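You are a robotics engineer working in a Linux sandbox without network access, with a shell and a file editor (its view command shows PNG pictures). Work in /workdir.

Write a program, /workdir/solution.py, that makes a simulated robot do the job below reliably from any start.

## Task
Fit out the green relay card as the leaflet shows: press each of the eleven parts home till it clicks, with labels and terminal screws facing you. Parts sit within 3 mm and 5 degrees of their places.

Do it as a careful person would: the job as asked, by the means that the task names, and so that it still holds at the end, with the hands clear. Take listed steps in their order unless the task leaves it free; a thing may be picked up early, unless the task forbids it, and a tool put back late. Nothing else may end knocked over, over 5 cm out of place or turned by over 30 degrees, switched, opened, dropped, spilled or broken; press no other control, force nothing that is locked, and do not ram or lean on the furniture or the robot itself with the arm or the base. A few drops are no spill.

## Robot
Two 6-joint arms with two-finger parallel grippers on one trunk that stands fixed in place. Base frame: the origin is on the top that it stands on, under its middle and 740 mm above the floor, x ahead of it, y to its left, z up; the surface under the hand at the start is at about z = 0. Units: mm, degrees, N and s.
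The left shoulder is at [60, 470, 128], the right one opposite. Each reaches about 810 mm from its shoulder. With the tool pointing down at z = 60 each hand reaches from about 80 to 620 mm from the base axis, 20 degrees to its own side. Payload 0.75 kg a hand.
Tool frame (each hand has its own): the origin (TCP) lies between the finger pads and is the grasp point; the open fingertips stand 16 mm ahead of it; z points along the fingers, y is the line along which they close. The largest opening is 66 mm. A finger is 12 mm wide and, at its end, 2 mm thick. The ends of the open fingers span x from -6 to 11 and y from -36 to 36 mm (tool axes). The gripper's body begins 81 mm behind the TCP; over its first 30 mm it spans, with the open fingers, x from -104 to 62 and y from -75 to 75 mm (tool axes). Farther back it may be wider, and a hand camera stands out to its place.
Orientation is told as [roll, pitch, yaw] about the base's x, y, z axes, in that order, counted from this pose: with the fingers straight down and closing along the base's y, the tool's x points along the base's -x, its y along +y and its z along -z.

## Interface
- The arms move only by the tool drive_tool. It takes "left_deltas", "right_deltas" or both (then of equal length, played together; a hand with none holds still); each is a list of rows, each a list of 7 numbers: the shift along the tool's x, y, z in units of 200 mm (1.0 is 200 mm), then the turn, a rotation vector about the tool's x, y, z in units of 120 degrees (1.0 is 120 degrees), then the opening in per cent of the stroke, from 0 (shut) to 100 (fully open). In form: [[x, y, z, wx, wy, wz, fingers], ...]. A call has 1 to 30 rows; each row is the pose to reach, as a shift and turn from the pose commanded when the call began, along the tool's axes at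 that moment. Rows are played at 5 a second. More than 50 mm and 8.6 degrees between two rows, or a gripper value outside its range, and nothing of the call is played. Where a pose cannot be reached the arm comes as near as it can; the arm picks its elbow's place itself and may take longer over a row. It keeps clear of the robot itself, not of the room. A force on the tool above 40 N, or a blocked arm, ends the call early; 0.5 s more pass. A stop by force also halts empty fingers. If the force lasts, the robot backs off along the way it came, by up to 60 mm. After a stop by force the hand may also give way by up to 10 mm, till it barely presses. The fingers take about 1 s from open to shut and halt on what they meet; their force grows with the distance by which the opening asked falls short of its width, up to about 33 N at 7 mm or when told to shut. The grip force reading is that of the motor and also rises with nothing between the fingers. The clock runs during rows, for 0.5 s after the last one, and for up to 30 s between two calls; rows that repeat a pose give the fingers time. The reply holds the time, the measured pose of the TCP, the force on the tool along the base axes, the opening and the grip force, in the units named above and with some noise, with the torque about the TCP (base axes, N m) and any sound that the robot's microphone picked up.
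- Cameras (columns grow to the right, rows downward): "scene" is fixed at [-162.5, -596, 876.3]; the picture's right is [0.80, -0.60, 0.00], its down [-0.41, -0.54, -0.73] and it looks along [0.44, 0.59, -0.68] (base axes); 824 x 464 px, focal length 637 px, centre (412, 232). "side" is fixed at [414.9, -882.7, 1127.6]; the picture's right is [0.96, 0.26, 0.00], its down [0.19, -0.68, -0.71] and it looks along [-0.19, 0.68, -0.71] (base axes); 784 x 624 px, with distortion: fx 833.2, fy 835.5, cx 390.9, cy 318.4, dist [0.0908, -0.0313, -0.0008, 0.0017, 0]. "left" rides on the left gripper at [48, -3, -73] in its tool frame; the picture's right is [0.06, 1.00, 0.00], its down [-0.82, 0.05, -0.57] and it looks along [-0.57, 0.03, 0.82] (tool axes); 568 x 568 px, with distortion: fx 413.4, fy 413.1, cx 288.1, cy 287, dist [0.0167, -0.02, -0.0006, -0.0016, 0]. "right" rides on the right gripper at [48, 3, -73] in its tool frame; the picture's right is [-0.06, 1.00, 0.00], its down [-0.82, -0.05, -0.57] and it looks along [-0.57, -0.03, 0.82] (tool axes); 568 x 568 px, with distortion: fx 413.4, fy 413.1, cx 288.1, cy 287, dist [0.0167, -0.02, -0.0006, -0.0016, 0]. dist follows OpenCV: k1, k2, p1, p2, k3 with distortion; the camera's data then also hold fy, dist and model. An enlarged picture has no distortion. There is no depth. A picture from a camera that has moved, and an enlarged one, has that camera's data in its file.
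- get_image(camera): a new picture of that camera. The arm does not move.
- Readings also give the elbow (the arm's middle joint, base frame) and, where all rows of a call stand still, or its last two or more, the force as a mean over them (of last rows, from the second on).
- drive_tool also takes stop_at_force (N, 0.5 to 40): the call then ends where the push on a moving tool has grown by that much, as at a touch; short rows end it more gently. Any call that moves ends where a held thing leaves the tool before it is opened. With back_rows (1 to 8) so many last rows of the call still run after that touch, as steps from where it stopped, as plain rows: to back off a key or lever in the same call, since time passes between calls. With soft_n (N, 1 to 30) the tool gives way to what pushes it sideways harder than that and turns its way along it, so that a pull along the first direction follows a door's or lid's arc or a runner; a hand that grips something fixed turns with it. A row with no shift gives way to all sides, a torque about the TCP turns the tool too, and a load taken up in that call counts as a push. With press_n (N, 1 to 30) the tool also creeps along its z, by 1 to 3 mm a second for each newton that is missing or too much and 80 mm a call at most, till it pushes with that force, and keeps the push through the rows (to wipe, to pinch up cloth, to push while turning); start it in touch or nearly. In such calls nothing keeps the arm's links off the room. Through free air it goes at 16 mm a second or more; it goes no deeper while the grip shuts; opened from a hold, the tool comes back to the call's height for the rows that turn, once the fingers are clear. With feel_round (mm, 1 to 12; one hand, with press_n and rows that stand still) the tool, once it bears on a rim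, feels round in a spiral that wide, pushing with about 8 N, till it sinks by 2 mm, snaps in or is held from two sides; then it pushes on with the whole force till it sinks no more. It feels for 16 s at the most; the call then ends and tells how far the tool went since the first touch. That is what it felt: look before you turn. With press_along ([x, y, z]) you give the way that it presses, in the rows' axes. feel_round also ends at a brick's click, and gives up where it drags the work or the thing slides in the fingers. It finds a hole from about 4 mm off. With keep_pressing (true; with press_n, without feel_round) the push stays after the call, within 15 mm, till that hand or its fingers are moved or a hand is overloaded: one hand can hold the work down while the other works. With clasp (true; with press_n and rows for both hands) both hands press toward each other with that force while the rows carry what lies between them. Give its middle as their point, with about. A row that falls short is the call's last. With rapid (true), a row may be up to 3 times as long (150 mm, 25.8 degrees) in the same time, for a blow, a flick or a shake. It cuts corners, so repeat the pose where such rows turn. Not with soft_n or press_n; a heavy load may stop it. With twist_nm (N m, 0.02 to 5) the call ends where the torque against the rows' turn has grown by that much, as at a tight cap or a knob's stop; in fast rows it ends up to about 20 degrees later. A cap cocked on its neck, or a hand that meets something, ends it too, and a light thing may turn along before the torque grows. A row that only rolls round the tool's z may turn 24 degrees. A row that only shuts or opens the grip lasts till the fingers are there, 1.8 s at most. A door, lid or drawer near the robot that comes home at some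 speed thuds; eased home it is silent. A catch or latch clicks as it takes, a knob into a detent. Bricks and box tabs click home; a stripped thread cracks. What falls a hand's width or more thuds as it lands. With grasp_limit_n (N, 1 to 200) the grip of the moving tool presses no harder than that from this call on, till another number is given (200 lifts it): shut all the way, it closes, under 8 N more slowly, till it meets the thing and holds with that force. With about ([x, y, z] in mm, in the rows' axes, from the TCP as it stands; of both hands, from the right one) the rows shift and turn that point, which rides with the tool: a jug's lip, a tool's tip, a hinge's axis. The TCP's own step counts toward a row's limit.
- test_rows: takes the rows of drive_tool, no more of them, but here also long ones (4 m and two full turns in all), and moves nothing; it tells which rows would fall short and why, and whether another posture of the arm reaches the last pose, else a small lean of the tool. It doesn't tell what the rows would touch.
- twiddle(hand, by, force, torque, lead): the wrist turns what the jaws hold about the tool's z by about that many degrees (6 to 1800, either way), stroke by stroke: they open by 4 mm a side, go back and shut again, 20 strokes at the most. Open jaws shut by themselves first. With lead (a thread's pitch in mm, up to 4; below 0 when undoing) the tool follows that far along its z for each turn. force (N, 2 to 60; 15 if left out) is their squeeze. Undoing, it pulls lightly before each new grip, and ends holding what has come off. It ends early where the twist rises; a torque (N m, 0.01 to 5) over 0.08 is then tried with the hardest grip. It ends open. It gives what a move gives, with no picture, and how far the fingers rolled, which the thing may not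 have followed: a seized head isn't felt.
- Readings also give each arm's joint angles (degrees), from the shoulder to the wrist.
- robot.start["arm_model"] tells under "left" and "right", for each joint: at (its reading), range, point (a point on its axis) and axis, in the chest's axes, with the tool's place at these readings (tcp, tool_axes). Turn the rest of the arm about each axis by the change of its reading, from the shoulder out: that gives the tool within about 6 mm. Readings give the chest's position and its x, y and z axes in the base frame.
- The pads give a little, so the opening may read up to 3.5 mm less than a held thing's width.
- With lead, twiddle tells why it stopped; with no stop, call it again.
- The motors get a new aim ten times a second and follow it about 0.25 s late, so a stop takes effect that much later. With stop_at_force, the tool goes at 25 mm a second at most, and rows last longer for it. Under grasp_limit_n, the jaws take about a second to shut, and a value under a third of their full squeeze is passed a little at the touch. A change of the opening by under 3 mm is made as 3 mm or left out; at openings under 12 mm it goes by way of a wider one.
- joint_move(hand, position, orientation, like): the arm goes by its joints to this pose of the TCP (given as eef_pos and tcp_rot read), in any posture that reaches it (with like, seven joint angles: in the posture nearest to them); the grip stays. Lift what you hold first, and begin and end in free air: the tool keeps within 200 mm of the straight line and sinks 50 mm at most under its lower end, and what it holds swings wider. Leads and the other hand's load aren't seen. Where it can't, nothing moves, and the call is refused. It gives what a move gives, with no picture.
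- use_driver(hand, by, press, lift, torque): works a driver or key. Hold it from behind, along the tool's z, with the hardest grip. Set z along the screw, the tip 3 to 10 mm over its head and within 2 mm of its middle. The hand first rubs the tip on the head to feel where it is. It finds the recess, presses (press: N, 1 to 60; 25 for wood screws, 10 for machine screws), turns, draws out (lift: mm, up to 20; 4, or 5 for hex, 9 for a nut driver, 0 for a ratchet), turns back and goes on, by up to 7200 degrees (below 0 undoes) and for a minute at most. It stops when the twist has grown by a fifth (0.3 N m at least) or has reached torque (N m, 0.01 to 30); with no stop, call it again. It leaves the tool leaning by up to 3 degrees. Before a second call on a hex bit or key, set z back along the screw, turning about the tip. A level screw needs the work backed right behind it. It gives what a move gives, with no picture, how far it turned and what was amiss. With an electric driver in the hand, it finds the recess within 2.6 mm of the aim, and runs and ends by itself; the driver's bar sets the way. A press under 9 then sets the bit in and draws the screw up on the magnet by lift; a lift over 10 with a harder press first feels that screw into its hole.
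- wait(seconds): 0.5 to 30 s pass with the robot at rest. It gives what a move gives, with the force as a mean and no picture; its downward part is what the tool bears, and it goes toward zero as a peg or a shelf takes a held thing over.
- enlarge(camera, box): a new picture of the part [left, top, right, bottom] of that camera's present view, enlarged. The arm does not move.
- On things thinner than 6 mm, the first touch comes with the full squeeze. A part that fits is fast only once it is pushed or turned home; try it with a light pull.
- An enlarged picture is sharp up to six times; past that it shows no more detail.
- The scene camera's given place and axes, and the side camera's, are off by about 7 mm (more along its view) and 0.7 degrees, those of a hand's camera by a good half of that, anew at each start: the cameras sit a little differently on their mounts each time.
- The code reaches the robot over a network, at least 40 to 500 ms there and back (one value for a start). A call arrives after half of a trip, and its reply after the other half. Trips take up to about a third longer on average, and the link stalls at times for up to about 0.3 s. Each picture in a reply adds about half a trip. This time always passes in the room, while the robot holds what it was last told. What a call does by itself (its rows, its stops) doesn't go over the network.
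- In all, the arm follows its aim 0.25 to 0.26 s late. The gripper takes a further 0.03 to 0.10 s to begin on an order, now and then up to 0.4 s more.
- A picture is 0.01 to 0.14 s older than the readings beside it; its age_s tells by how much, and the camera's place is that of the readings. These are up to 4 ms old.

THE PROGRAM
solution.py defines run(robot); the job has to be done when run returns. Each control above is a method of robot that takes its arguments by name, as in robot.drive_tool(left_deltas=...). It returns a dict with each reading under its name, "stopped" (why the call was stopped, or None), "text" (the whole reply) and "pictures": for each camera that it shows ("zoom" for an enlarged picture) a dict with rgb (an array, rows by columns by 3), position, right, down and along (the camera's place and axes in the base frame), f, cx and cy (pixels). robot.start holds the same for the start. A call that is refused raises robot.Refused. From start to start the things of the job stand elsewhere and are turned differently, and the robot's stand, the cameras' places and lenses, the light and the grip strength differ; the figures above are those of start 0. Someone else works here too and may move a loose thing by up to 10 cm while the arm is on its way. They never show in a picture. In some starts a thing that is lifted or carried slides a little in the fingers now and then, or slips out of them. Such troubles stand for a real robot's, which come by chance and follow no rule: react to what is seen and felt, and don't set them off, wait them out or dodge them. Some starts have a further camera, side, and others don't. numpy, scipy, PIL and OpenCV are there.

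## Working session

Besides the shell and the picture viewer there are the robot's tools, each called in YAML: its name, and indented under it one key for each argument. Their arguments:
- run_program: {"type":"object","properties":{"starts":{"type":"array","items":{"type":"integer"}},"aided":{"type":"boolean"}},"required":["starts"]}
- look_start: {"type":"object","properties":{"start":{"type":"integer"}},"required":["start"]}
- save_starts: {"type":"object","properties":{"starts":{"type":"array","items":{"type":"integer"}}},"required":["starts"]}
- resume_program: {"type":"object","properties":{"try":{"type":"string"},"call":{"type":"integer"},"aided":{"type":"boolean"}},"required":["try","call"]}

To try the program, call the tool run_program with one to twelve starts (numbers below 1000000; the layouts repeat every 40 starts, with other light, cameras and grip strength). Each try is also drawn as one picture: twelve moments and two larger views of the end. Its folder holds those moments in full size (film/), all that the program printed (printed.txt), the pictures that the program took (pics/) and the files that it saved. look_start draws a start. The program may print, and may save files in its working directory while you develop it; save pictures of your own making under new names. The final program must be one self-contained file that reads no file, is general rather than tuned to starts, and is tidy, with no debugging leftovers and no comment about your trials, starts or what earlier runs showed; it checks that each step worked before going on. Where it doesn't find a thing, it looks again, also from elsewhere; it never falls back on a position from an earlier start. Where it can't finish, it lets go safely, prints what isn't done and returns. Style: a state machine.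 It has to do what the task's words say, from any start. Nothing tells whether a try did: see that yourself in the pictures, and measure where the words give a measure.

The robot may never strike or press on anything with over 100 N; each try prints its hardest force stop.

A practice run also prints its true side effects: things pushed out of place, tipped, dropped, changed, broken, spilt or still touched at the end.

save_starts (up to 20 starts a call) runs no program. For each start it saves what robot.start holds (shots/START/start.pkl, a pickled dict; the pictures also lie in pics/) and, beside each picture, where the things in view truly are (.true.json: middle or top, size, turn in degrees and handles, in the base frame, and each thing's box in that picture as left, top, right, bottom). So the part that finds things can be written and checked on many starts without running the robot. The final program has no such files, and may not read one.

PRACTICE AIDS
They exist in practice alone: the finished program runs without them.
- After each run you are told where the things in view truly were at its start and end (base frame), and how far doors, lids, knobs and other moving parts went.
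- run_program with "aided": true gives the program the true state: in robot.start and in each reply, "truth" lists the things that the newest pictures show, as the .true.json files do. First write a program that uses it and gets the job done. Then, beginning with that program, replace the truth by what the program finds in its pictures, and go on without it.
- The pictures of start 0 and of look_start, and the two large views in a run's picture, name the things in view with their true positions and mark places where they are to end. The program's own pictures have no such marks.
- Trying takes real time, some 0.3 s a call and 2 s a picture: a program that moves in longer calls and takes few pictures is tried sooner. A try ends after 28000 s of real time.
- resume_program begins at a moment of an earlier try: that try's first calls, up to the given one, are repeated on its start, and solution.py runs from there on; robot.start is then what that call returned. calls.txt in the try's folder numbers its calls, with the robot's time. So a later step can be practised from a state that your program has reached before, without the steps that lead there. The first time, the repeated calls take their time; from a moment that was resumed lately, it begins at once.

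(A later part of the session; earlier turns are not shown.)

```bash
cd /workdir && cat src/s00_head.py src/s10_shape.py src/s20_models.py src/s25_hand.py
```

```text
"""Fits out the relay card: finds each part, carries it to its socket and presses it home.

Lengths are in mm, forces in N and angles in radians unless a name says otherwise.
A pose is a 4 x 4 matrix.  The card's frame has x to the robot's right, y away from it
and z up; a seated part has the same axes, with its origin under its middle.
"""
import itertools
from dataclasses import dataclass, field
from enum import Enum, auto

import cv2
import numpy as np
from scipy.optimize import least_squares
from scipy.spatial.transform import Rotation

cv2.setNumThreads(1)

DEG = np.pi / 180
EX, EY, EZ = np.eye(3)


# ---------------------------------------------------------------- geometry

def rot(vector):
    return cv2.Rodrigues(np.asarray(vector, float))[0]


def rotvec(matrix):
    return Rotation.from_matrix(matrix).as_rotvec()


def pose(axes=None, origin=(0, 0, 0)):
    result = np.eye(4)
    if axes is not None:
        result[:3, :3] = axes
    result[:3, 3] = origin
    return result


def shift(*vector):
    return pose(None, np.ravel(vector))


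def turn(vector):
    return pose(rot(vector))


def inv(frame):
    return pose(frame[:3, :3].T, -frame[:3, :3].T @ frame[:3, 3])


def apply(frame, points):
    return np.asarray(points) @ frame[:3, :3].T + frame[:3, 3]


def nudge(frame, step):
    """The frame shifted by step[:3] and turned about its own origin by step[3:]."""
    return pose(rot(step[3:]) @ frame[:3, :3], frame[:3, 3] + step[:3])


def difference(frame, start):
    """The step that nudges start onto frame."""
    return np.r_[frame[:3, 3] - start[:3, 3], rotvec(frame[:3, :3] @ start[:3, :3].T)]


def norm(vectors):
    return np.linalg.norm(vectors, axis=-1)


def unit(vectors):
    return vectors / np.maximum(norm(vectors), 1e-9)[..., None]


def dot(a, b):
    return np.einsum('...i,...i->...', a, b)


def apart(a, b):
    """Distance and angle between two poses."""
    step = difference(a, b)
    return norm(step[:3]), norm(step[3:])
from s00_head import *


# ---------------------------------------------------------------- shapes

PALETTE = {
    'board': (40, 115, 62), 'frame': (160, 165, 185), 'socket': (120, 126, 134),
    'black': (30, 31, 38), 'white': (200, 205, 220), 'steel': (115, 122, 138),
    'blue': (25, 60, 150), 'yellow': (190, 165, 35), 'orange': (200, 100, 30),
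    'green': (48, 150, 70), 'grey': (125, 130, 145), 'red': (190, 32, 38),
    'beige': (205, 170, 100), 'copper': (125, 62, 32), 'lamp': (95, 165, 65),
    'inner': (40, 72, 48), 'glass': (80, 90, 100),
}
COLOUR = {name: index for index, name in enumerate(PALETTE)}
UNKNOWN = len(PALETTE)


class Solid:
    """A convex body, made of polygons (rings) that are stacked on each other."""

    def __init__(self, rings, colour, rounding=0.0, drawn=True):
        self.rings, self.colour, self.rounding, self.drawn = np.array(rings, float), colour, rounding, drawn

    def moved(self, frame):
        return Solid(apply(frame, self.rings), self.colour, self.rounding, self.drawn)

    def faces(self):
        """Outward normals of the sides (level, corner), the bottom and the top."""
        rings, ahead = self.rings, np.roll(self.rings, -1, 1)
        middle = rings.mean((0, 1))
        sides = unit(np.cross(ahead[1:] - rings[:-1], rings[1:] - ahead[:-1]))
        sides *= np.sign(dot(sides, rings[:-1] - middle))[..., None]
        caps = unit(np.cross(rings, ahead).sum(1)[[0, -1]])
        caps *= np.sign(dot(caps, rings[[0, -1], 0] - middle))[..., None]
        return sides, caps[0], caps[1]

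    def planes(self):
        sides, bottom, top = self.faces()
        normals = np.vstack([sides.reshape(-1, 3), bottom, top])
        return np.c_[normals, (self.rings.reshape(-1, 3) @ normals.T).max(0)]

    def edges(self):
        """Rows of start, end and the normals of the two faces that meet there."""
        sides, bottom, top = self.faces()
        rings, count = self.rings, self.rings.shape[1]
        layers = np.concatenate([np.tile(bottom, (1, count, 1)), sides, np.tile(top, (1, count, 1))])
        around = np.stack([rings, np.roll(rings, -1, 1), layers[:-1], layers[1:]], 2)
        if norm(rings[-1, 0] - rings[0, 0]) < 0.1:
            return np.stack([rings[-1], np.roll(rings[-1], -1, 0), sides[0], layers[-1]], 1)
        upward = np.stack([rings[:-1], rings[1:], sides, np.roll(sides, 1, 1)], 2)
        return np.vstack([around.reshape(-1, 4, 3), upward.reshape(-1, 4, 3)])


def rectangle(x, y, width, depth, z):
    return [(x + a * width / 2, y + b * depth / 2, z) for a, b in ((-1, -1), (1, -1), (1, 1), (-1, 1))]


def box(x, y, width, depth, low, high, colour, rounding=0.0, bevels=(0, 0), drawn=True):
    """An upright box, with bevels round its bottom and its top."""
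    under, over = bevels
    levels = [(low, under)] * bool(under) + [(low + under, 0), (high - over, 0)] + [(high, over)] * bool(over)
    return Solid([rectangle(x, y, width - 2 * cut, depth - 2 * cut, z) for z, cut in levels],
                 colour, rounding, drawn)


def cylinder(x, y, radius, low, high, colour, corners=12):
    angles = np.arange(corners) * 2 * np.pi / corners
    return Solid([np.c_[x + radius * np.cos(angles), y + radius * np.sin(angles), np.full(corners, z)]
                  for z in (low, high)], colour)


def patch(outline, z, colour):
    """A flat mark on a level face."""
    return Solid([[(p[0], p[1], level) for p in outline] for level in (z, z + 0.03)], colour)


def loop(corners, width):
    """Thin bright lines round a polygon."""
    return [(a, b, width) for a, b in zip(corners, corners[1:] + corners[:1])]


class Shape:
    """Solids and thin bright lines, for casting rays and for sampling edges."""

    def __init__(self, solids, lines=()):
        self.solids, self.lines = list(solids), list(lines)
        planes = [solid.planes() for solid in self.solids]
        most = max(len(p) for p in planes)
        self.planes = np.array([p[np.arange(most) % len(p)] for p in planes])
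        corners = [solid.rings.reshape(-1, 3) for solid in self.solids]
        self.corners = np.vstack(corners)
        self.low, self.high = self.corners.min(0), self.corners.max(0)
        self.middle, self.radius = (self.low + self.high) / 2, norm(self.high - self.low) / 2
        self.middles = np.array([c.mean(0) for c in corners])
        self.radii = np.array([norm(c - c.mean(0)).max() for c in corners])
        self.colours = np.array([COLOUR[solid.colour] for solid in self.solids] + [UNKNOWN])
        self.opaque = self.colours[:-1] != COLOUR['glass']
        self._samples = {}

    def cast(self, eye, rays, grow=0.0, through_glass=True):
        """Distance, solid (-1 for none) and face normal where each ray first hits."""
        toward = self.middles - eye
        near = dot(toward, toward) - (rays @ toward.T) ** 2 < (self.radii + 2 * grow) ** 2
        ray, solid = np.nonzero(near & self.opaque if through_glass else near)
        normals = self.planes[solid, :, :3]
        slope = np.einsum('nfi,ni->nf', normals, rays[ray]) + 1e-12
        reach = (self.planes[:, :, 3] + grow - self.planes[:, :, :3] @ eye)[solid] / slope
        entries = np.where(slope < 0, reach, -np.inf)
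        face, enter = entries.argmax(1), entries.max(1)
        hits = np.flatnonzero((enter < np.where(slope > 0, reach, np.inf).min(1)) & (enter > 0))
        hits = hits[np.argsort(-enter[hits])]
        distance, owner, normal = np.full(len(rays), np.inf), np.full(len(rays), -1), np.zeros((len(rays), 3))
        distance[ray[hits]], owner[ray[hits]], normal[ray[hits]] = enter[hits], solid[hits], normals[hits, face[hits]]
        return distance, owner, normal

    def edge_table(self):
        """All edges: their geometry, and rows of solid, rounding, line width and flatness."""
        geometry, traits = [], []
        for index, solid in enumerate(self.solids):
            if solid.drawn:
                edges = solid.edges()
                geometry.append(edges)
                traits += [(index, solid.rounding, 0, len(edges) == solid.rings.shape[1])] * len(edges)
        for start, end, width in self.lines:
            geometry.append([[start, end, EZ, -EZ]])
            traits.append((-1, 0, width, False))
        return np.vstack(geometry), np.array(traits, float)

    def edge_samples(self, spacing):
        """Points spread along the edges: edge number, share of its length, geometry, traits."""
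        spacing = 2 ** (round(2 * np.log2(spacing)) / 2)
        if spacing not in self._samples:
            geometry, traits = self.edge_table()
            lengths = norm(geometry[:, 1] - geometry[:, 0])
            counts = np.diff(np.r_[0, np.round(np.cumsum(lengths) / spacing)]).astype(int)
            edge = np.repeat(np.arange(len(counts)), counts)
            share = np.concatenate([(np.arange(n) + 0.8) / (n + 0.6) for n in counts])
            self._samples[spacing] = edge, share, geometry[edge], traits[edge]
        return self._samples[spacing]

    def outline(self, eye, up, spacing):
        """The edge points that show from eye, with what lies on either side of them."""
        edge, share, geometry, traits = self.edge_samples(spacing)
        start, end, first, second = geometry.transpose(1, 0, 2)
        points = start + share[:, None] * (end - start)
        rays = unit(points - eye)
        is_line, is_flat = traits[:, 2] > 0, traits[:, 3] > 0
        first_shows, second_shows = (dot(first, rays) < 0) & ~is_flat, dot(second, rays) < 0
        along = unit(end - start)
        keep = np.flatnonzero((first_shows | second_shows | is_line) & (np.abs(dot(along, rays)) < 0.96))
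        points, rays, along, is_line = points[keep], rays[keep], along[keep], is_line[keep]
        owner, rounding, width = traits[keep, :3].T
        crease = (first_shows & second_shows)[keep]
        corner = np.where(is_flat[:, None], first, first + second)[keep]
        outward = unit(np.cross(along, rays))
        outward *= np.where(dot(outward, corner) < 0, -1, 1)[:, None]

        count, depth = len(points), norm(points - eye)
        distance, hit, normal = self.cast(eye, unit(np.vstack([points - 0.12 * outward, points + 0.12 * outward]) - eye))
        inside, outside = self.colours[hit[:count]], self.colours[hit[count:]]
        light = normal @ up
        free = np.minimum(distance[:count], distance[count:]) > depth - 1.0
        differs = (inside != outside) | (norm(normal[:count] - normal[count:]) > 0.7)
        shown = free & (is_line | (hit[:count] == owner) & differs)
        points = points + rounding[:, None] * (np.where(crease[:, None], unit(corner), outward) - corner)
        return Outline(points, along, outward, inside, outside, light[:count], light[count:], width,
                       crease & ~is_line, edge[keep], share[keep]).only(shown)


@dataclass
class Outline:
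    """Edge points of a shape as one camera sees them."""
    points: np.ndarray
    along: np.ndarray
    outward: np.ndarray
    inside: np.ndarray
    outside: np.ndarray
    light_inside: np.ndarray
    light_outside: np.ndarray
    width: np.ndarray
    crease: np.ndarray
    edge: np.ndarray
    share: np.ndarray

    def only(self, chosen):
        return Outline(*(values[chosen] for values in vars(self).values()))
from s10_shape import *


# ---------------------------------------------------------------- the card and its parts

ONTO_FRONT = turn(EX * np.pi / 2)
BOARD_TOP = 16.0
SOCKETS_X = (-87, -29, 29, 87)
HEADERS = {'orange': (-85, 3), 'green': (-20, 4), 'grey': (65, 6)}


def card_shape():
    top = BOARD_TOP
    solids = [box(0, 0, 240, 170, 14.4, top, 'board'), box(0, 0, 250, 180, 0, 14.4, 'frame', 2.3),
              box(-62, -3, 46, 26, top, 28, 'black', bevels=(0, 1.4)),
              box(55, -13.5, 44, 10.1, top, 24.05, 'white'), box(55, 7.5, 30, 10.1, top, 24.05, 'white'),
              box(-5, -14.5, 22, 6.8, top, 18.7, 'black', 0.3)]
    lines = []
    for side in (-1, 1):
        solids += [box(136 * side, 0, 22, 24, 0, 4, 'frame', 1.0),
                   box(137 * side, 0, 9, 9, 4, 7, 'frame', drawn=False)]
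    for x in SOCKETS_X:
        solids.append(box(x, 55, 40.05, 32.05, 18.5, 26.05, 'socket'))
        lines += loop(rectangle(x, 54.95, 44.4, 36.45, top + 0.08), 0.7)
    for colour, (x, poles) in HEADERS.items():
        solids += [box(x, -61.5, 5 * poles + 5, 13.05, top, 27.05, colour),
                   box(x, -56.15, 5 * poles + 5, 2.35, 27.05, 33, colour)]
    solids += [box(9 * i - 29.1, -37.45, 1.55, 3.2, top, 16.9, 'beige') for i in range(14)]
    solids += [cylinder(x, y, 4.1, top, 25, 'blue') for x, y in ((-12, 12), (2, 12), (100, -30))]
    return Shape(solids, lines)


def plug_base():
    """The black base and the pins that the relays and the timer share."""
    return [box(0, 0, 36, 28, 5.9, 11.7, 'black', 0.6)] + [
        box(x, y, 2, 2, 0, 5.9, 'beige', drawn=False) for x in (-12.5, -5.5, 1.5, 13) for y in (-9, 9)]


def relay_shape():
    top, foot = rectangle(0, 0, 34.75, 26.75, 41.7), rectangle(0, 0, 34.75, 26.75, 11.7)
    return Shape(plug_base() + [
        box(0, 0, 35.5, 27.5, 11.7, 41.9, 'glass', drawn=False),
        patch(rectangle(-4, 0, 24.15, 20.2, 0), 42, 'white'),
        patch(rectangle(-11, -5.3, 5.25, 4, 0), 42.03, 'black'),
        patch(rectangle(-7.05, 4.45, 1.9, 9.3, 0), 42.03, 'black'),
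        patch(rectangle(0, 8.4, 33.3, 5.2, 0), 14.05, 'white').moved(ONTO_FRONT),
        box(0, 0, 32, 24, 36, 37, 'inner', drawn=False), cylinder(12.6, 7, 2.1, 40, 41.45, 'lamp'),
        cylinder(7.05, 0, 7.7, 16.45, 31, 'copper'), box(7, 0, 17, 17, 31, 32.5, 'grey', drawn=False),
        box(7, 0, 17, 17, 11.7, 16.45, 'grey', drawn=False),
    ], loop(top, 0.9) + [(a, b, 0.9) for a, b in zip(top, foot)])


def timer_shape():
    return Shape(plug_base() + [
        box(0, 0, 35.5, 27.45, 11.7, 46, 'yellow', 1.2), cylinder(6, 0, 10.1, 46, 46.05, 'white', 24),
        cylinder(6, 0, 6.55, 46, 47.4, 'black', 16),
        cylinder(-12.05, 6, 1.65, 46, 46.85, 'lamp'), cylinder(-12.05, -6, 1.65, 46, 46.85, 'red')])


def processor_shape():
    return Shape([
        box(0, 0, 52, 32, 8, 9.6, 'blue'), box(-10, 0, 24, 24, 9.6, 12.5, 'steel'),
        box(10, 0, 7.9, 7.9, 9.6, 10.5, 'black'), box(22.25, 0, 7.5, 8.75, 9.6, 12.8, 'steel', 0.8),
        box(0, -10.5, 38, 4, 0, 8, 'black', drawn=False), box(0, 10.5, 24, 4, 0, 8, 'black', drawn=False),
    ] + [box(-10, 3.79 * k, 24, 1.4, 12.5, 22, 'steel') for k in range(-3, 4)])


def terminal_shape(colour):
    poles = HEADERS[colour][1]
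    places = 5 * (np.arange(poles) - (poles - 1) / 2)
    return Shape([box(0, 0, 5 * poles, 14.6, 8.35, 24.1, colour, 0.4),
                  box(0, 3.6, 5 * poles, 7.4, 0, 8.35, colour, bevels=(0.8, 0))]
                 + [patch(rectangle(x, 1.17, 3.3, 5.5, 0), 24.1, 'black') for x in places]
                 + [cylinder(x, 17.2, 2.15, 7.3, 7.35, 'steel').moved(ONTO_FRONT) for x in places])


def fuse_shape(colour):
    blade = [(-2.75, 6.7), (-2.75, 1.05), (-1.7, 0), (1.7, 0), (2.75, 1.05), (2.75, 6.7)]
    return Shape([box(0, 0, 4.25, 18.45, 6.7, 17.6, colour, 0.4), box(0, 0, 5.2, 19, 17.6, 19.3, colour, 0.4)]
                 + [Solid([[(x, y + middle, z) for y, z in blade] for x in (-0.4, 0.4)], 'steel')
                    for middle in (-4.7, 4.7)])


def cover_shape():
    top, foot = rectangle(0, 0, 52, 32, 30.3), rectangle(0, 0, 52, 32, 0.5)
    return Shape([box(0, 0, 52.6, 32.6, 0, 30.6, 'glass', drawn=False)],
                 loop(top, 0.9) + loop(foot, 0.9) + [(a, b, 0.9) for a, b in zip(top, foot)])


CARD = card_shape()
HOLDER = Shape([box(0, 0, 48, 200, 0, 13, 'black')])
TRAY = Shape([box(0, 0, 110, 90, 0, 30, 'red', 1.5, bevels=(4, 0))])
LEAFLET_SLOPE = turn(-EY * 60 * DEG)
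LEAFLET = Shape([box(153, 0, 306, 420, -70, 0, 'white')])
WALL = Shape([box(100, 0, 200, 2000, 0, 1500, 'white')])
from s20_models import *


# ---------------------------------------------------------------- the gripper

TIP = np.array([3.5, 0, 16.5])
FULL_GAP = 66.0
FINGER_SECTIONS = np.array([  # z, the two ends along x, the inner and the outer face
    (TIP[2], -1.5, 8.5, 0, 1.7), (-36, -20.2, 19, 5.1, 25), (-45, -23.5, 28, 5.9, 27),
    (-58, -28, 28, 7.1, 27), (-81, -21, 21, 7.1, 27)])
HAND_BOXES = (  # the ends along x, the half width and the ends along z
    (-18, 18, 75, -110, -81), (-63, 35, 21, -145, -100), (-115, -63, 22, -145, -94),
    (42, 64, 12, -96, -73), (-35, 35, 28, -235, -145))


def finger_rings(gap, side, sections=FINGER_SECTIONS):
    return np.array([[(x, side * (gap / 2 + y), z) for x, y in ((a, inner), (b, inner), (b, outer), (a, outer))]
                     for z, a, b, inner, outer in sections])


def finger_shape(gap):
    return Shape([Solid(finger_rings(gap, side)[k:k + 2], 'black', drawn=k == 0)
                  for side in (-1, 1) for k in range(3)])


def grid_points(low, high, spacing):
    """Points on the faces of a box."""
    points = np.array(list(itertools.product(*(np.linspace(a, b, 2 + int((b - a) / spacing))
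                                               for a, b in zip(low, high)))))
    return points[((points == low) | (points == high)).any(1)]


def balls(points, radius):
    return np.c_[points, np.broadcast_to(radius, len(points))]


BODY_BALLS = balls(np.vstack([grid_points((a, -half, low), (b, half, high), 27)
                              for a, b, half, low, high in HAND_BOXES]), 5)


def finger_balls(gap):
    """Points on the fingers, each with the room that it needs."""
    depths = np.array([0, 2, 4.5, 7.5, 11, 15, 20, 26, 33, 42, 52, 62, 75])
    sections = np.array([np.interp(depths, TIP[2] - FINGER_SECTIONS[:, 0], column) for column in FINGER_SECTIONS.T]).T
    rings = np.vstack([finger_rings(gap, side, sections) for side in (-1, 1)])
    points = np.concatenate([rings, (rings[:, ::2] + rings[:, 1::2]) / 2], 1).reshape(-1, 3)
    return balls(points, 0.03 * (TIP[2] - points[:, 2]))


def hand_balls(gap):
    return np.vstack([finger_balls(gap), BODY_BALLS])
```

```bash
cd /workdir && cat src/s30_vision.py src/s40_kin.py src/s45_room.py
```

```text
from s10_shape import *


# ---------------------------------------------------------------- pictures and edge fitting

DARK_FLOOR = 14.0
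LOG_PALETTE = np.log(np.array(list(PALETTE.values()) + [(90, 90, 90)], np.float32) + DARK_FLOOR)
BRIGHTNESS = LOG_PALETTE.mean(1)
HUE = LOG_PALETTE - BRIGHTNESS[:, None]


def likeness(pixels, colour, light=1.0):
    """How well log-colour pixels (0 to 1) suit a palette colour on a face lit that well."""
    bright = pixels.mean(-1)
    hue, wanted = pixels - bright[..., None], HUE[colour]
    depth = dot(wanted, wanted)
    share = np.clip(dot(hue, wanted) / (depth + 1e-6), 0.5, 1.4)
    miss = dot(hue, hue) - 2 * share * dot(hue, wanted) + share ** 2 * depth
    excess = bright - BRIGHTNESS[colour]
    lowest = np.where(colour == COLOUR['black'], -9, -1.25 + 0.6 * np.clip(light, 0, 1))
    beyond = np.maximum(np.maximum(excess - 0.45, lowest - excess), 0)
    spread = 0.075 + 0.12 * np.sqrt(depth) + 0.2 * np.maximum(4.1 - bright, 0)
    return np.exp(-miss / (2 * spread ** 2) - (beyond / 0.25) ** 2 / 2)


class Picture:
    """An undistorted picture in log colours, at several sizes."""

    def __init__(self, data, balance=(1, 1, 1)):
        self.f, self.centre = data['f'], np.array([data['cx'], data['cy']]) - 0.5
        rgb = data['rgb']
        if 'dist' in data:
            lens = np.array([[self.f, 0, self.centre[0]], [0, data['fy'], self.centre[1]], [0, 0, 1]])
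            square = lens.copy()
            square[1, 1] = self.f
            maps = cv2.initUndistortRectifyMap(lens, np.array(data['dist']), None, square, rgb.shape[1::-1], cv2.CV_32F)
            rgb = cv2.remap(rgb, *maps, cv2.INTER_CUBIC, borderMode=cv2.BORDER_REPLICATE)
        self.rgb, self.size = rgb, np.array(rgb.shape[1::-1])
        self.balance = np.array(balance, np.float32)
        self._blurred = {}

    def blurred(self, step):
        """The picture smoothed for sampling every step pixels."""
        level = max(0, round(2 * np.log2(step)))
        if level not in self._blurred:
            self._blurred[level] = cv2.GaussianBlur(self.rgb * self.balance, (0, 0), 0.3 + 0.4 * 2 ** (level / 2))
        return self._blurred[level]

    def pixels(self, points):
        return self.centre + self.f * points[..., :2] / np.maximum(points[..., 2:], 1e-3)

    def holds(self, points, margin=4):
        at = self.pixels(points)
        return ((at > margin) & (at < self.size - 1 - margin)).all(-1)

    def sample(self, at, step):
        flat = at.reshape(-1, at.shape[-2], 2).astype(np.float32)
        values = cv2.remap(self.blurred(step), flat, None, cv2.INTER_LINEAR, borderMode=cv2.BORDER_REPLICATE)
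        return values.reshape(*at.shape[:-1], 3)


@dataclass
class View:
    """Pictures from one camera pose, with the things (shape, pose, margin) that hide others."""
    camera: np.ndarray
    pictures: list
    blockers: list = field(default_factory=list)

    def unhidden(self, points):
        """Which base-frame points have no blocker in front of them."""
        free = np.ones(len(points), bool)
        for shape, frame, margin in self.blockers:
            back = inv(frame)
            eye = apply(back, self.camera[:3, 3])
            sight = apply(back, points) - eye
            free &= shape.cast(eye, unit(sight), margin, False)[0] > norm(sight)
        return free

    def outline(self, shape, frame, spacing):
        outline = shape.outline(apply(inv(frame), self.camera[:3, 3]), frame[2, :3], spacing)
        seen = apply(inv(self.camera) @ frame, outline.points)
        outline = outline.only(np.any([picture.holds(seen) for picture in self.pictures], 0))
        return outline.only(self.unhidden(apply(frame, outline.points)))


def edge_scores(profiles, outline, half_widths):
    """For colour profiles across edge points: the edge strength and its merit at each step."""
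    logs = np.log(profiles + DARK_FLOOR)
    change = (profiles[:, 3:-1] - profiles[:, 1:-3]) / (0.5 * (profiles[:, 4:] + profiles[:, :-4]) + DARK_FLOOR)
    strength, lighter = np.sqrt(dot(change, change) / 3), change.mean(-1)
    sharpness = norm(profiles[:, 3:-1] - profiles[:, 1:-3])
    inside, outside = outline.inside[:, None], outline.outside[:, None]
    glossy = (COLOUR['board'], COLOUR['steel'], UNKNOWN)
    suits_in = likeness(logs[:, :-4], inside, outline.light_inside[:, None])
    suits_in = np.where(np.isin(inside, glossy), 0.5 + 0.5 * suits_in, suits_in)
    suits_out = np.where(np.isin(outside, glossy),
                         1 - 0.5 * likeness(logs[:, 4:], inside, 0.0),
                         likeness(logs[:, 4:], outside, outline.light_outside[:, None]))
    merit = strength / (strength + 0.08) * (0.1 + 0.9 * suits_in) * (0.2 + 0.8 * suits_out)
    shade = np.where(outline.inside == outline.outside, outline.light_outside - outline.light_inside, 0)
    merit *= np.where(lighter * np.where(np.abs(shade) > 0.6, shade, 0)[:, None] < 0, 0.4, 1)

    lines = np.flatnonzero(outline.width > 0)
    if len(lines):
        steps = np.arange(strength.shape[1], dtype=np.float32)
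        rows = np.repeat(np.arange(len(lines), dtype=np.float32)[:, None], len(steps), 1)
        half = np.maximum(half_widths[lines, None], 1.1).astype(np.float32)
        slope = np.dstack([lighter[lines], (profiles[lines, 3:-1] - profiles[lines, 1:-3]).mean(-1)]).astype(np.float32)
        rise = np.maximum(cv2.remap(slope, steps - half, rows, cv2.INTER_LINEAR), 0)
        fall = np.maximum(-cv2.remap(slope, steps + half, rows, cv2.INTER_LINEAR), 0)
        sharpness[lines] = (np.sqrt(rise[..., 1]) + np.sqrt(fall[..., 1])) ** 2
        flanks = rise[..., 0] / (rise[..., 0] + 0.06) + fall[..., 0] / (fall[..., 0] + 0.06)
        merit[lines] = 0.55 * flanks * (0.5 + 0.5 * likeness(logs[lines, 2:-2], COLOUR['white'], 0.0))
    return sharpness, merit


def find_edges(view, frame, outline, reach):
    """Seeks each edge point within reach mm.

    Gives the planes (normals, through the camera) that the edges were seen in, their merit
    and how many mm one search step was.
    """
    to_camera = inv(view.camera) @ frame
    points = apply(to_camera, outline.points)
    planes, merits, grains = np.zeros_like(points), np.zeros(len(points)), np.ones(len(points))
    left = np.ones(len(points), bool)
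    for picture in sorted(view.pictures, key=lambda p: -p.f):
        chosen = np.flatnonzero(left & picture.holds(points))
        if not len(chosen):
            continue
        left[chosen] = False
        part, seen = outline.only(chosen), points[chosen]
        at, scale = picture.pixels(seen), picture.f / seen[:, 2]
        along = unit(picture.pixels(seen + 0.1 * part.along @ to_camera[:3, :3].T) - at)
        across = along[:, ::-1] * (1, -1)
        across *= np.sign(dot(across, picture.pixels(seen + 0.1 * part.outward @ to_camera[:3, :3].T) - at))[:, None]
        span = reach * np.median(scale)
        step = max(1.0, span / 9)
        half_widths = part.width * scale / step / 2
        count = int(max(2.0, span / step) + half_widths.max()) + 2
        offsets = np.arange(-count - 2, count + 3) * step
        grid = (at[:, None, None] + (np.array([-1.5, 0, 1.5]) * step)[:, None, None] * along[:, None, None]
                + offsets[:, None] * across[:, None, None])
        sharpness, merit = edge_scores(picture.sample(grid, step).mean(1), part, half_widths)
        peaks = (sharpness[:, 1:-1] >= sharpness[:, :-2]) & (sharpness[:, 1:-1] > sharpness[:, 2:])
        nearness = np.exp(-0.5 * (offsets[3:-3] / max(span, 2.0)) ** 2)
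        best, rows = (merit[:, 1:-1] * peaks * nearness).argmax(1) + 1, np.arange(len(chosen))
        before, top, after = (sharpness[rows, best + k] for k in (-1, 0, 1))
        fine = np.clip(0.5 * (after - before) / np.maximum(2 * top - before - after, 1e-6), -0.5, 0.5)
        found = at + (offsets[best + 2] + fine * step)[:, None] * across
        planes[chosen] = unit(np.c_[across, -dot(across, found - picture.centre) / picture.f])
        merits[chosen], grains[chosen] = merit[rows, best] * peaks[rows, best - 1], step / scale
    return planes @ view.camera[:3, :3].T, merits, grains


@dataclass
class Fit:
    """A shape's pose as found in a view."""
    frame: np.ndarray
    quality: float = 0.0
    support: float = 0.0
    information: np.ndarray = None


def belief(shifts, turns, axes=None):
    """The weight matrix for a pose that is known within these spreads along these axes."""
    axes = np.kron(np.eye(2), np.eye(3) if axes is None else axes)
    return axes @ np.diag(np.r_[np.broadcast_to(shifts, 3), np.broadcast_to(turns, 3)] ** -2.0) @ axes.T


def fit_shape(views, shape, frame, reaches, spacing, prior, expected=None):
    """Moves a shape's pose till its edges lie on those of the pictures."""
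    expected = frame if expected is None else expected
    result = Fit(frame, information=prior)
    for reach in reaches:
        found = []
        for view in views:
            outline = view.outline(shape, frame, max(spacing, 0.7 * reach))
            planes, merits, grains = find_edges(view, frame, outline, reach)
            found.append((outline.points, planes, planes @ view.camera[:3, 3], merits, grains, outline.crease))
        points, planes, levels, merits, grains, crease = (np.concatenate(column) for column in zip(*found))
        if len(points) < 8:
            return Fit(frame, information=prior)
        noise = np.hypot(0.6 * grains, 0.08) * np.where(crease, 2, 1)
        trust = np.clip((merits - 0.08) / 0.4, 0, 1) ** 2 / noise ** 2 * min(1, max(spacing, 0.7 * reach) / 6)
        for shrink in (1.0, 0.7, 0.5, 0.35, 0.35):
            arms = points @ frame[:3, :3].T
            errors = dot(planes, arms + frame[:3, 3]) - levels
            weights = trust / (1 + (errors / np.maximum(shrink * reach, 0.7 * grains)) ** 2) ** 2
            slopes = np.c_[planes, np.cross(arms, planes)]
            information = (slopes.T * weights) @ slopes + prior
            pull = slopes.T @ (weights * errors) + prior @ difference(frame, expected)
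            frame = nudge(frame, -np.linalg.solve(information, pull))
        errors = dot(planes, apply(frame, points)) - levels
        agree = np.clip(merits / 0.45, 0, 1) * np.exp(-0.5 * (errors / np.hypot(0.6 * grains, 0.25)) ** 2)
        worth = np.where(crease, 0.4, 1)
        result = Fit(frame, agree @ worth / worth.sum(), agree @ worth * max(spacing, 0.7 * reach), information)
    return result


class Window:
    """A part of a picture at a given grain (mm a pixel), for sliding outlines over it."""

    DIRECTIONS = 16

    def __init__(self, view, picture, middle, half, grain):
        self.view, self.grain = view, grain
        sight = middle - view.camera[:3, 3]
        ahead = unit(sight)
        right = unit(np.cross(view.camera[:3, 1], ahead))
        self.camera = pose(np.c_[right, np.cross(ahead, right), ahead], view.camera[:3, 3])
        self.f, self.half = norm(sight) / grain, int(half / grain)
        steps = np.arange(-self.half, self.half + 1)
        points = self.rays(np.stack(np.meshgrid(steps, steps), -1) + self.half) * norm(sight) + self.camera[:3, 3]
        seen = apply(inv(view.camera), points)
        self.rgb = picture.sample(picture.pixels(seen), max(1.0, picture.f / self.f))
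        self.logs = np.log(self.rgb + DARK_FLOOR)
        coarse = points[::4, ::4]
        free = view.unhidden(coarse.reshape(-1, 3)).reshape(coarse.shape[:2])
        self.valid = picture.holds(seen, 1) & free.repeat(4, 0).repeat(4, 1)[:len(steps), :len(steps)]
        self._maps = {}

    def rays(self, pixels):
        """Base-frame directions through these pixels."""
        flat = (pixels - self.half) / self.f
        return unit(np.concatenate([flat, np.ones_like(flat[..., :1])], -1)) @ self.camera[:3, :3].T

    def pixels(self, points):
        seen = apply(inv(self.camera), points)
        return self.half + self.f * seen[..., :2] / seen[..., 2:]

    def map(self, colour, direction):
        """How well each pixel suits a colour (direction -1), its edge, or a bright line (colour -1)."""
        if (colour, direction) not in self._maps:
            if direction < 0:
                values, unseen = likeness(self.logs, colour, 0.3), 0.3
            else:
                values, unseen = self.edge_map(colour, direction), 0.15
            self._maps[colour, direction] = np.where(self.valid, values, unseen).astype(np.float32)
        return self._maps[colour, direction]

    def edge_map(self, colour, direction):
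        angle = direction * 2 * np.pi / self.DIRECTIONS
        outward = np.array([np.cos(angle), np.sin(angle)])

        def beside(image, offset):
            return cv2.warpAffine(image, np.c_[np.eye(2), -offset], image.shape[1::-1], borderMode=cv2.BORDER_REPLICATE)

        key = 'slope', direction % (self.DIRECTIONS // 2)
        if key not in self._maps:
            across, along = (norm(beside(self.logs, way) - beside(self.logs, -way))
                             for way in (outward, outward[::-1] * (1, -1)))
            self._maps[key] = np.maximum(across - 1.2 * along, 0) / (across + 0.14)
        if colour < 0:
            bright = self.logs.mean(-1)
            ridge = np.maximum(bright - np.maximum(beside(bright, 1.7 * outward), beside(bright, -1.7 * outward)), 0)
            values = np.maximum(ridge / (ridge + 0.04), 0.6 * self._maps[key])
        else:
            suits = self.map(colour, -1)
            values = (self._maps[key] * (0.15 + 0.85 * beside(suits, -1.5 * outward))
                      * (1 - 0.4 * beside(suits, 1.5 * outward)))
        return cv2.GaussianBlur(cv2.dilate(values, np.ones((3, 3))), (0, 0), 0.7)

    def surface(self, shape, frame, count=11):
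        """A grid of pixels over the shape, and the colour that each should show."""
        at = self.pixels(apply(frame, shape.corners))
        axes = np.linspace(at.min(0), at.max(0), count + 2)[1:-1]
        grid = np.stack(np.meshgrid(*axes.T), -1).reshape(-1, 2)
        hit = shape.cast(apply(inv(frame), self.camera[:3, 3]), self.rays(grid) @ frame[:3, :3])[1]
        return grid[hit >= 0], shape.colours[hit[hit >= 0]]

    def slide(self, pixels, colours, directions, weights, span):
        """The weighted mean of the maps under these pixels, for every shift up to span."""
        size = 2 * span + 1
        corners = np.clip(np.round(pixels).astype(int) - span, 0, 2 * self.half + 1 - size)
        total = np.zeros((size, size), np.float32)
        for (u, v), colour, direction, weight in zip(corners.tolist(), colours.tolist(), directions.tolist(),
                                                     weights.tolist()):
            cv2.scaleAdd(self.map(colour, direction)[v:v + size, u:u + size], weight, total, total)
        return total / max(weights.sum(), 1)

    def scores(self, shape, frame, radius):
        """How well the shape suits the picture at every shift up to radius mm."""
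        span = int(radius / self.grain)
        outline = shape.outline(apply(inv(frame), self.camera[:3, 3]), frame[2, :3], 3 * self.grain)
        at = self.pixels(apply(frame, outline.points))
        outward = unit(self.pixels(apply(frame, outline.points + 0.1 * outline.outward)) - at)
        directions = np.round(np.arctan2(outward[:, 1], outward[:, 0]) / (2 * np.pi) * self.DIRECTIONS).astype(int)
        edges = self.slide(at, np.where(outline.width > 0, -1, outline.inside), directions % self.DIRECTIONS,
                           np.where(outline.crease, 0.4, 1.0), span)
        grid, colours = self.surface(shape, frame)
        if not len(grid):
            return edges
        return 0.7 * edges + 0.3 * self.slide(grid, colours, np.full(len(grid), -1), np.ones(len(grid)), span)

    def match(self, shape, frame, radius):
        """The best score within radius mm, and the pose, shifted level, that has it."""
        scores = self.scores(shape, frame, radius)
        _, best, _, place = cv2.minMaxLoc(scores)
        return best, self.shifted(shape, frame, np.array(place) - len(scores) // 2)

    def shifted(self, shape, frame, offset):
        middle, eye = apply(frame, shape.middle), self.camera[:3, 3]
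        ray = self.rays(self.pixels(middle) + offset)
        return shift(eye + ray * (middle[2] - eye[2]) / ray[2] - middle) @ frame
from s00_head import *


# ---------------------------------------------------------------- kinematics

FINGERS_DOWN = np.diag([-1.0, 1.0, -1.0])
REAL_JOINTS = [0, 1, 3, 4, 5, 6]
JOINT_AXES = (2, 1, 1, 2, 1, 2)


def spin(axis, angles):
    """Rotation matrices about a coordinate axis, for an array of angles."""
    a, b = (axis + 1) % 3, (axis + 2) % 3
    result = np.zeros(np.shape(angles) + (3, 3))
    result[..., axis, axis] = 1
    result[..., a, a] = result[..., b, b] = np.cos(angles)
    result[..., b, a] = np.sin(angles)
    result[..., a, b] = -result[..., b, a]
    return result


def tool_axes(yaw, pitch=0.0):
    """The tool pointing down, tipped back by pitch, its camera facing the way yaw."""
    return rot(EZ * yaw) @ rot(EY * pitch) @ FINGERS_DOWN


class Linkage:
    """The geometry of one arm.  Joint angles count alike for both arms."""

    def __init__(self, model, chest):
        points, axes = np.array(model['point']), np.array(model['axis'])
        self.signs = np.array([axes[0, 2], 1, 1, axes[0, 2], 1, axes[0, 2]])
        self.limits = np.sort(np.array(model['range'])[REAL_JOINTS] * self.signs[:, None], 1) * DEG
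        self.shoulder = points[1] + chest
        angles = self.angles(model['at'])
        upper = (spin(2, angles[0]) @ spin(1, angles[1])).T @ (points[3] - points[1])
        self.upper, self.upper_lean = norm(upper), np.arctan2(upper[0], upper[2])
        self.forearm, self.hand = norm(points[5] - points[3]), norm(model['tcp'] - points[5])
        self.links = np.array([0 * EZ, upper * (1, 0, 1), self.forearm * EZ, 0 * EZ, 0 * EZ, self.hand * EZ])

    def angles(self, readings):
        return np.array(readings)[REAL_JOINTS] * self.signs * DEG

    def chain(self, joints):
        """The tool's pose, and a point and the direction of each joint's axis."""
        axes, origin, points, directions = np.eye(3), self.shoulder, [], []
        for axis, angle, link in zip(JOINT_AXES, joints, self.links):
            points.append(origin)
            directions.append(axes[:, axis])
            axes = axes @ spin(axis, angle)
            origin = origin + axes @ link
        return pose(axes, origin), np.array(points), np.array(directions)

    def tool(self, joints):
        return self.chain(joints)[0]

    def jacobian(self, joints, point=None):
        """Motion of a point on the tool (the TCP if none), and the tool's turn, for each joint."""
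        tool, points, directions = self.chain(joints)
        return np.c_[np.cross(directions, (tool[:3, 3] if point is None else point) - points), directions].T

    def solve(self, tools):
        """Joint angles for tool poses, with the wrist bent down; NaN where out of reach."""
        wrist = tools[..., :3, 3] - self.hand * tools[..., :3, 2] - self.shoulder
        span = norm(wrist)
        cosine = (span ** 2 - self.upper ** 2 - self.forearm ** 2) / (2 * self.upper * self.forearm)
        bend = np.arccos(np.where(np.abs(cosine) < 1, cosine, np.nan))
        waist = np.arctan2(wrist[..., 1], wrist[..., 0])
        lift = (np.arctan2(norm(wrist[..., :2]), wrist[..., 2]) - self.upper_lean
                - np.arctan2(self.forearm * np.sin(bend), self.upper + self.forearm * cosine))
        elbow = bend + self.upper_lean
        hand = np.swapaxes(spin(2, waist) @ spin(1, lift + elbow), -1, -2) @ tools[..., :3, :3]
        return np.stack([waist, lift, elbow, np.arctan2(hand[..., 1, 2], hand[..., 0, 2]),
                         np.arccos(np.clip(hand[..., 2, 2], -1, 1)), np.arctan2(hand[..., 2, 1], -hand[..., 2, 0])], -1)
from s25_hand import *


# ---------------------------------------------------------------- obstacles

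FAR = 30.0


@dataclass
class Block:
    """A box about a frame's origin, grown by rounding across that frame's z."""
    frame: np.ndarray
    half: np.ndarray
    rounding: float = 0.0

    def distance(self, points):
        beyond = np.abs(apply(inv(self.frame), points)) - self.half
        across = norm(np.maximum(beyond[:, :2], 0)) + np.minimum(beyond[:, :2].max(1), 0) - self.rounding
        return (np.hypot(np.maximum(across, 0), np.maximum(beyond[:, 2], 0))
                + np.minimum(np.maximum(across, beyond[:, 2]), 0))


def blocks_of(shape, frame):
    """A block round each solid of a shape, but for the slight ones."""
    bounds = [(solid.rings.min((0, 1)), solid.rings.max((0, 1))) for solid in shape.solids]
    return [Block(frame @ shift((low + high) / 2), (high - low) / 2) for low, high in bounds
            if (high - low).min() > 0.5 and (high - low).max() > 4.5]


def rod(start, end, radius):
    start, end = np.array(start, float), np.array(end, float)
    along = unit(end - start)
    across = unit(np.cross(along, (0.36, 0.8, 0.48)))
    return Block(pose(np.c_[across, np.cross(along, across), along], (start + end) / 2),
                 EZ * norm(end - start) / 2, radius)


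def clearance(tools, points, blocks, floor=0.0):
    """For each tool pose, how far its points (with their radii) stay off the blocks and the table."""
    tools = np.reshape(tools, (-1, 4, 4))
    placed = (points[:, :3] @ np.swapaxes(tools[:, :3, :3], 1, 2) + tools[:, None, :3, 3]).reshape(-1, 3)
    radii = np.tile(points[:, 3], len(tools))
    room = np.minimum(placed[:, 2] - floor - radii, FAR)
    x, y, z = placed.T.copy()
    for block in blocks:
        reach = np.abs(block.frame[:3, :3]) @ (block.half + block.rounding * (EX + EY)) + FAR + points[:, 3].max()
        middle = block.frame[:3, 3]
        near = np.flatnonzero((z < middle[2] + reach[2]) & (np.abs(x - middle[0]) < reach[0])
                              & (np.abs(y - middle[1]) < reach[1]))
        if len(near):
            room[near] = np.minimum(room[near], block.distance(placed[near]) - radii[near])
    return room.reshape(len(tools), len(points)).min(1)
```

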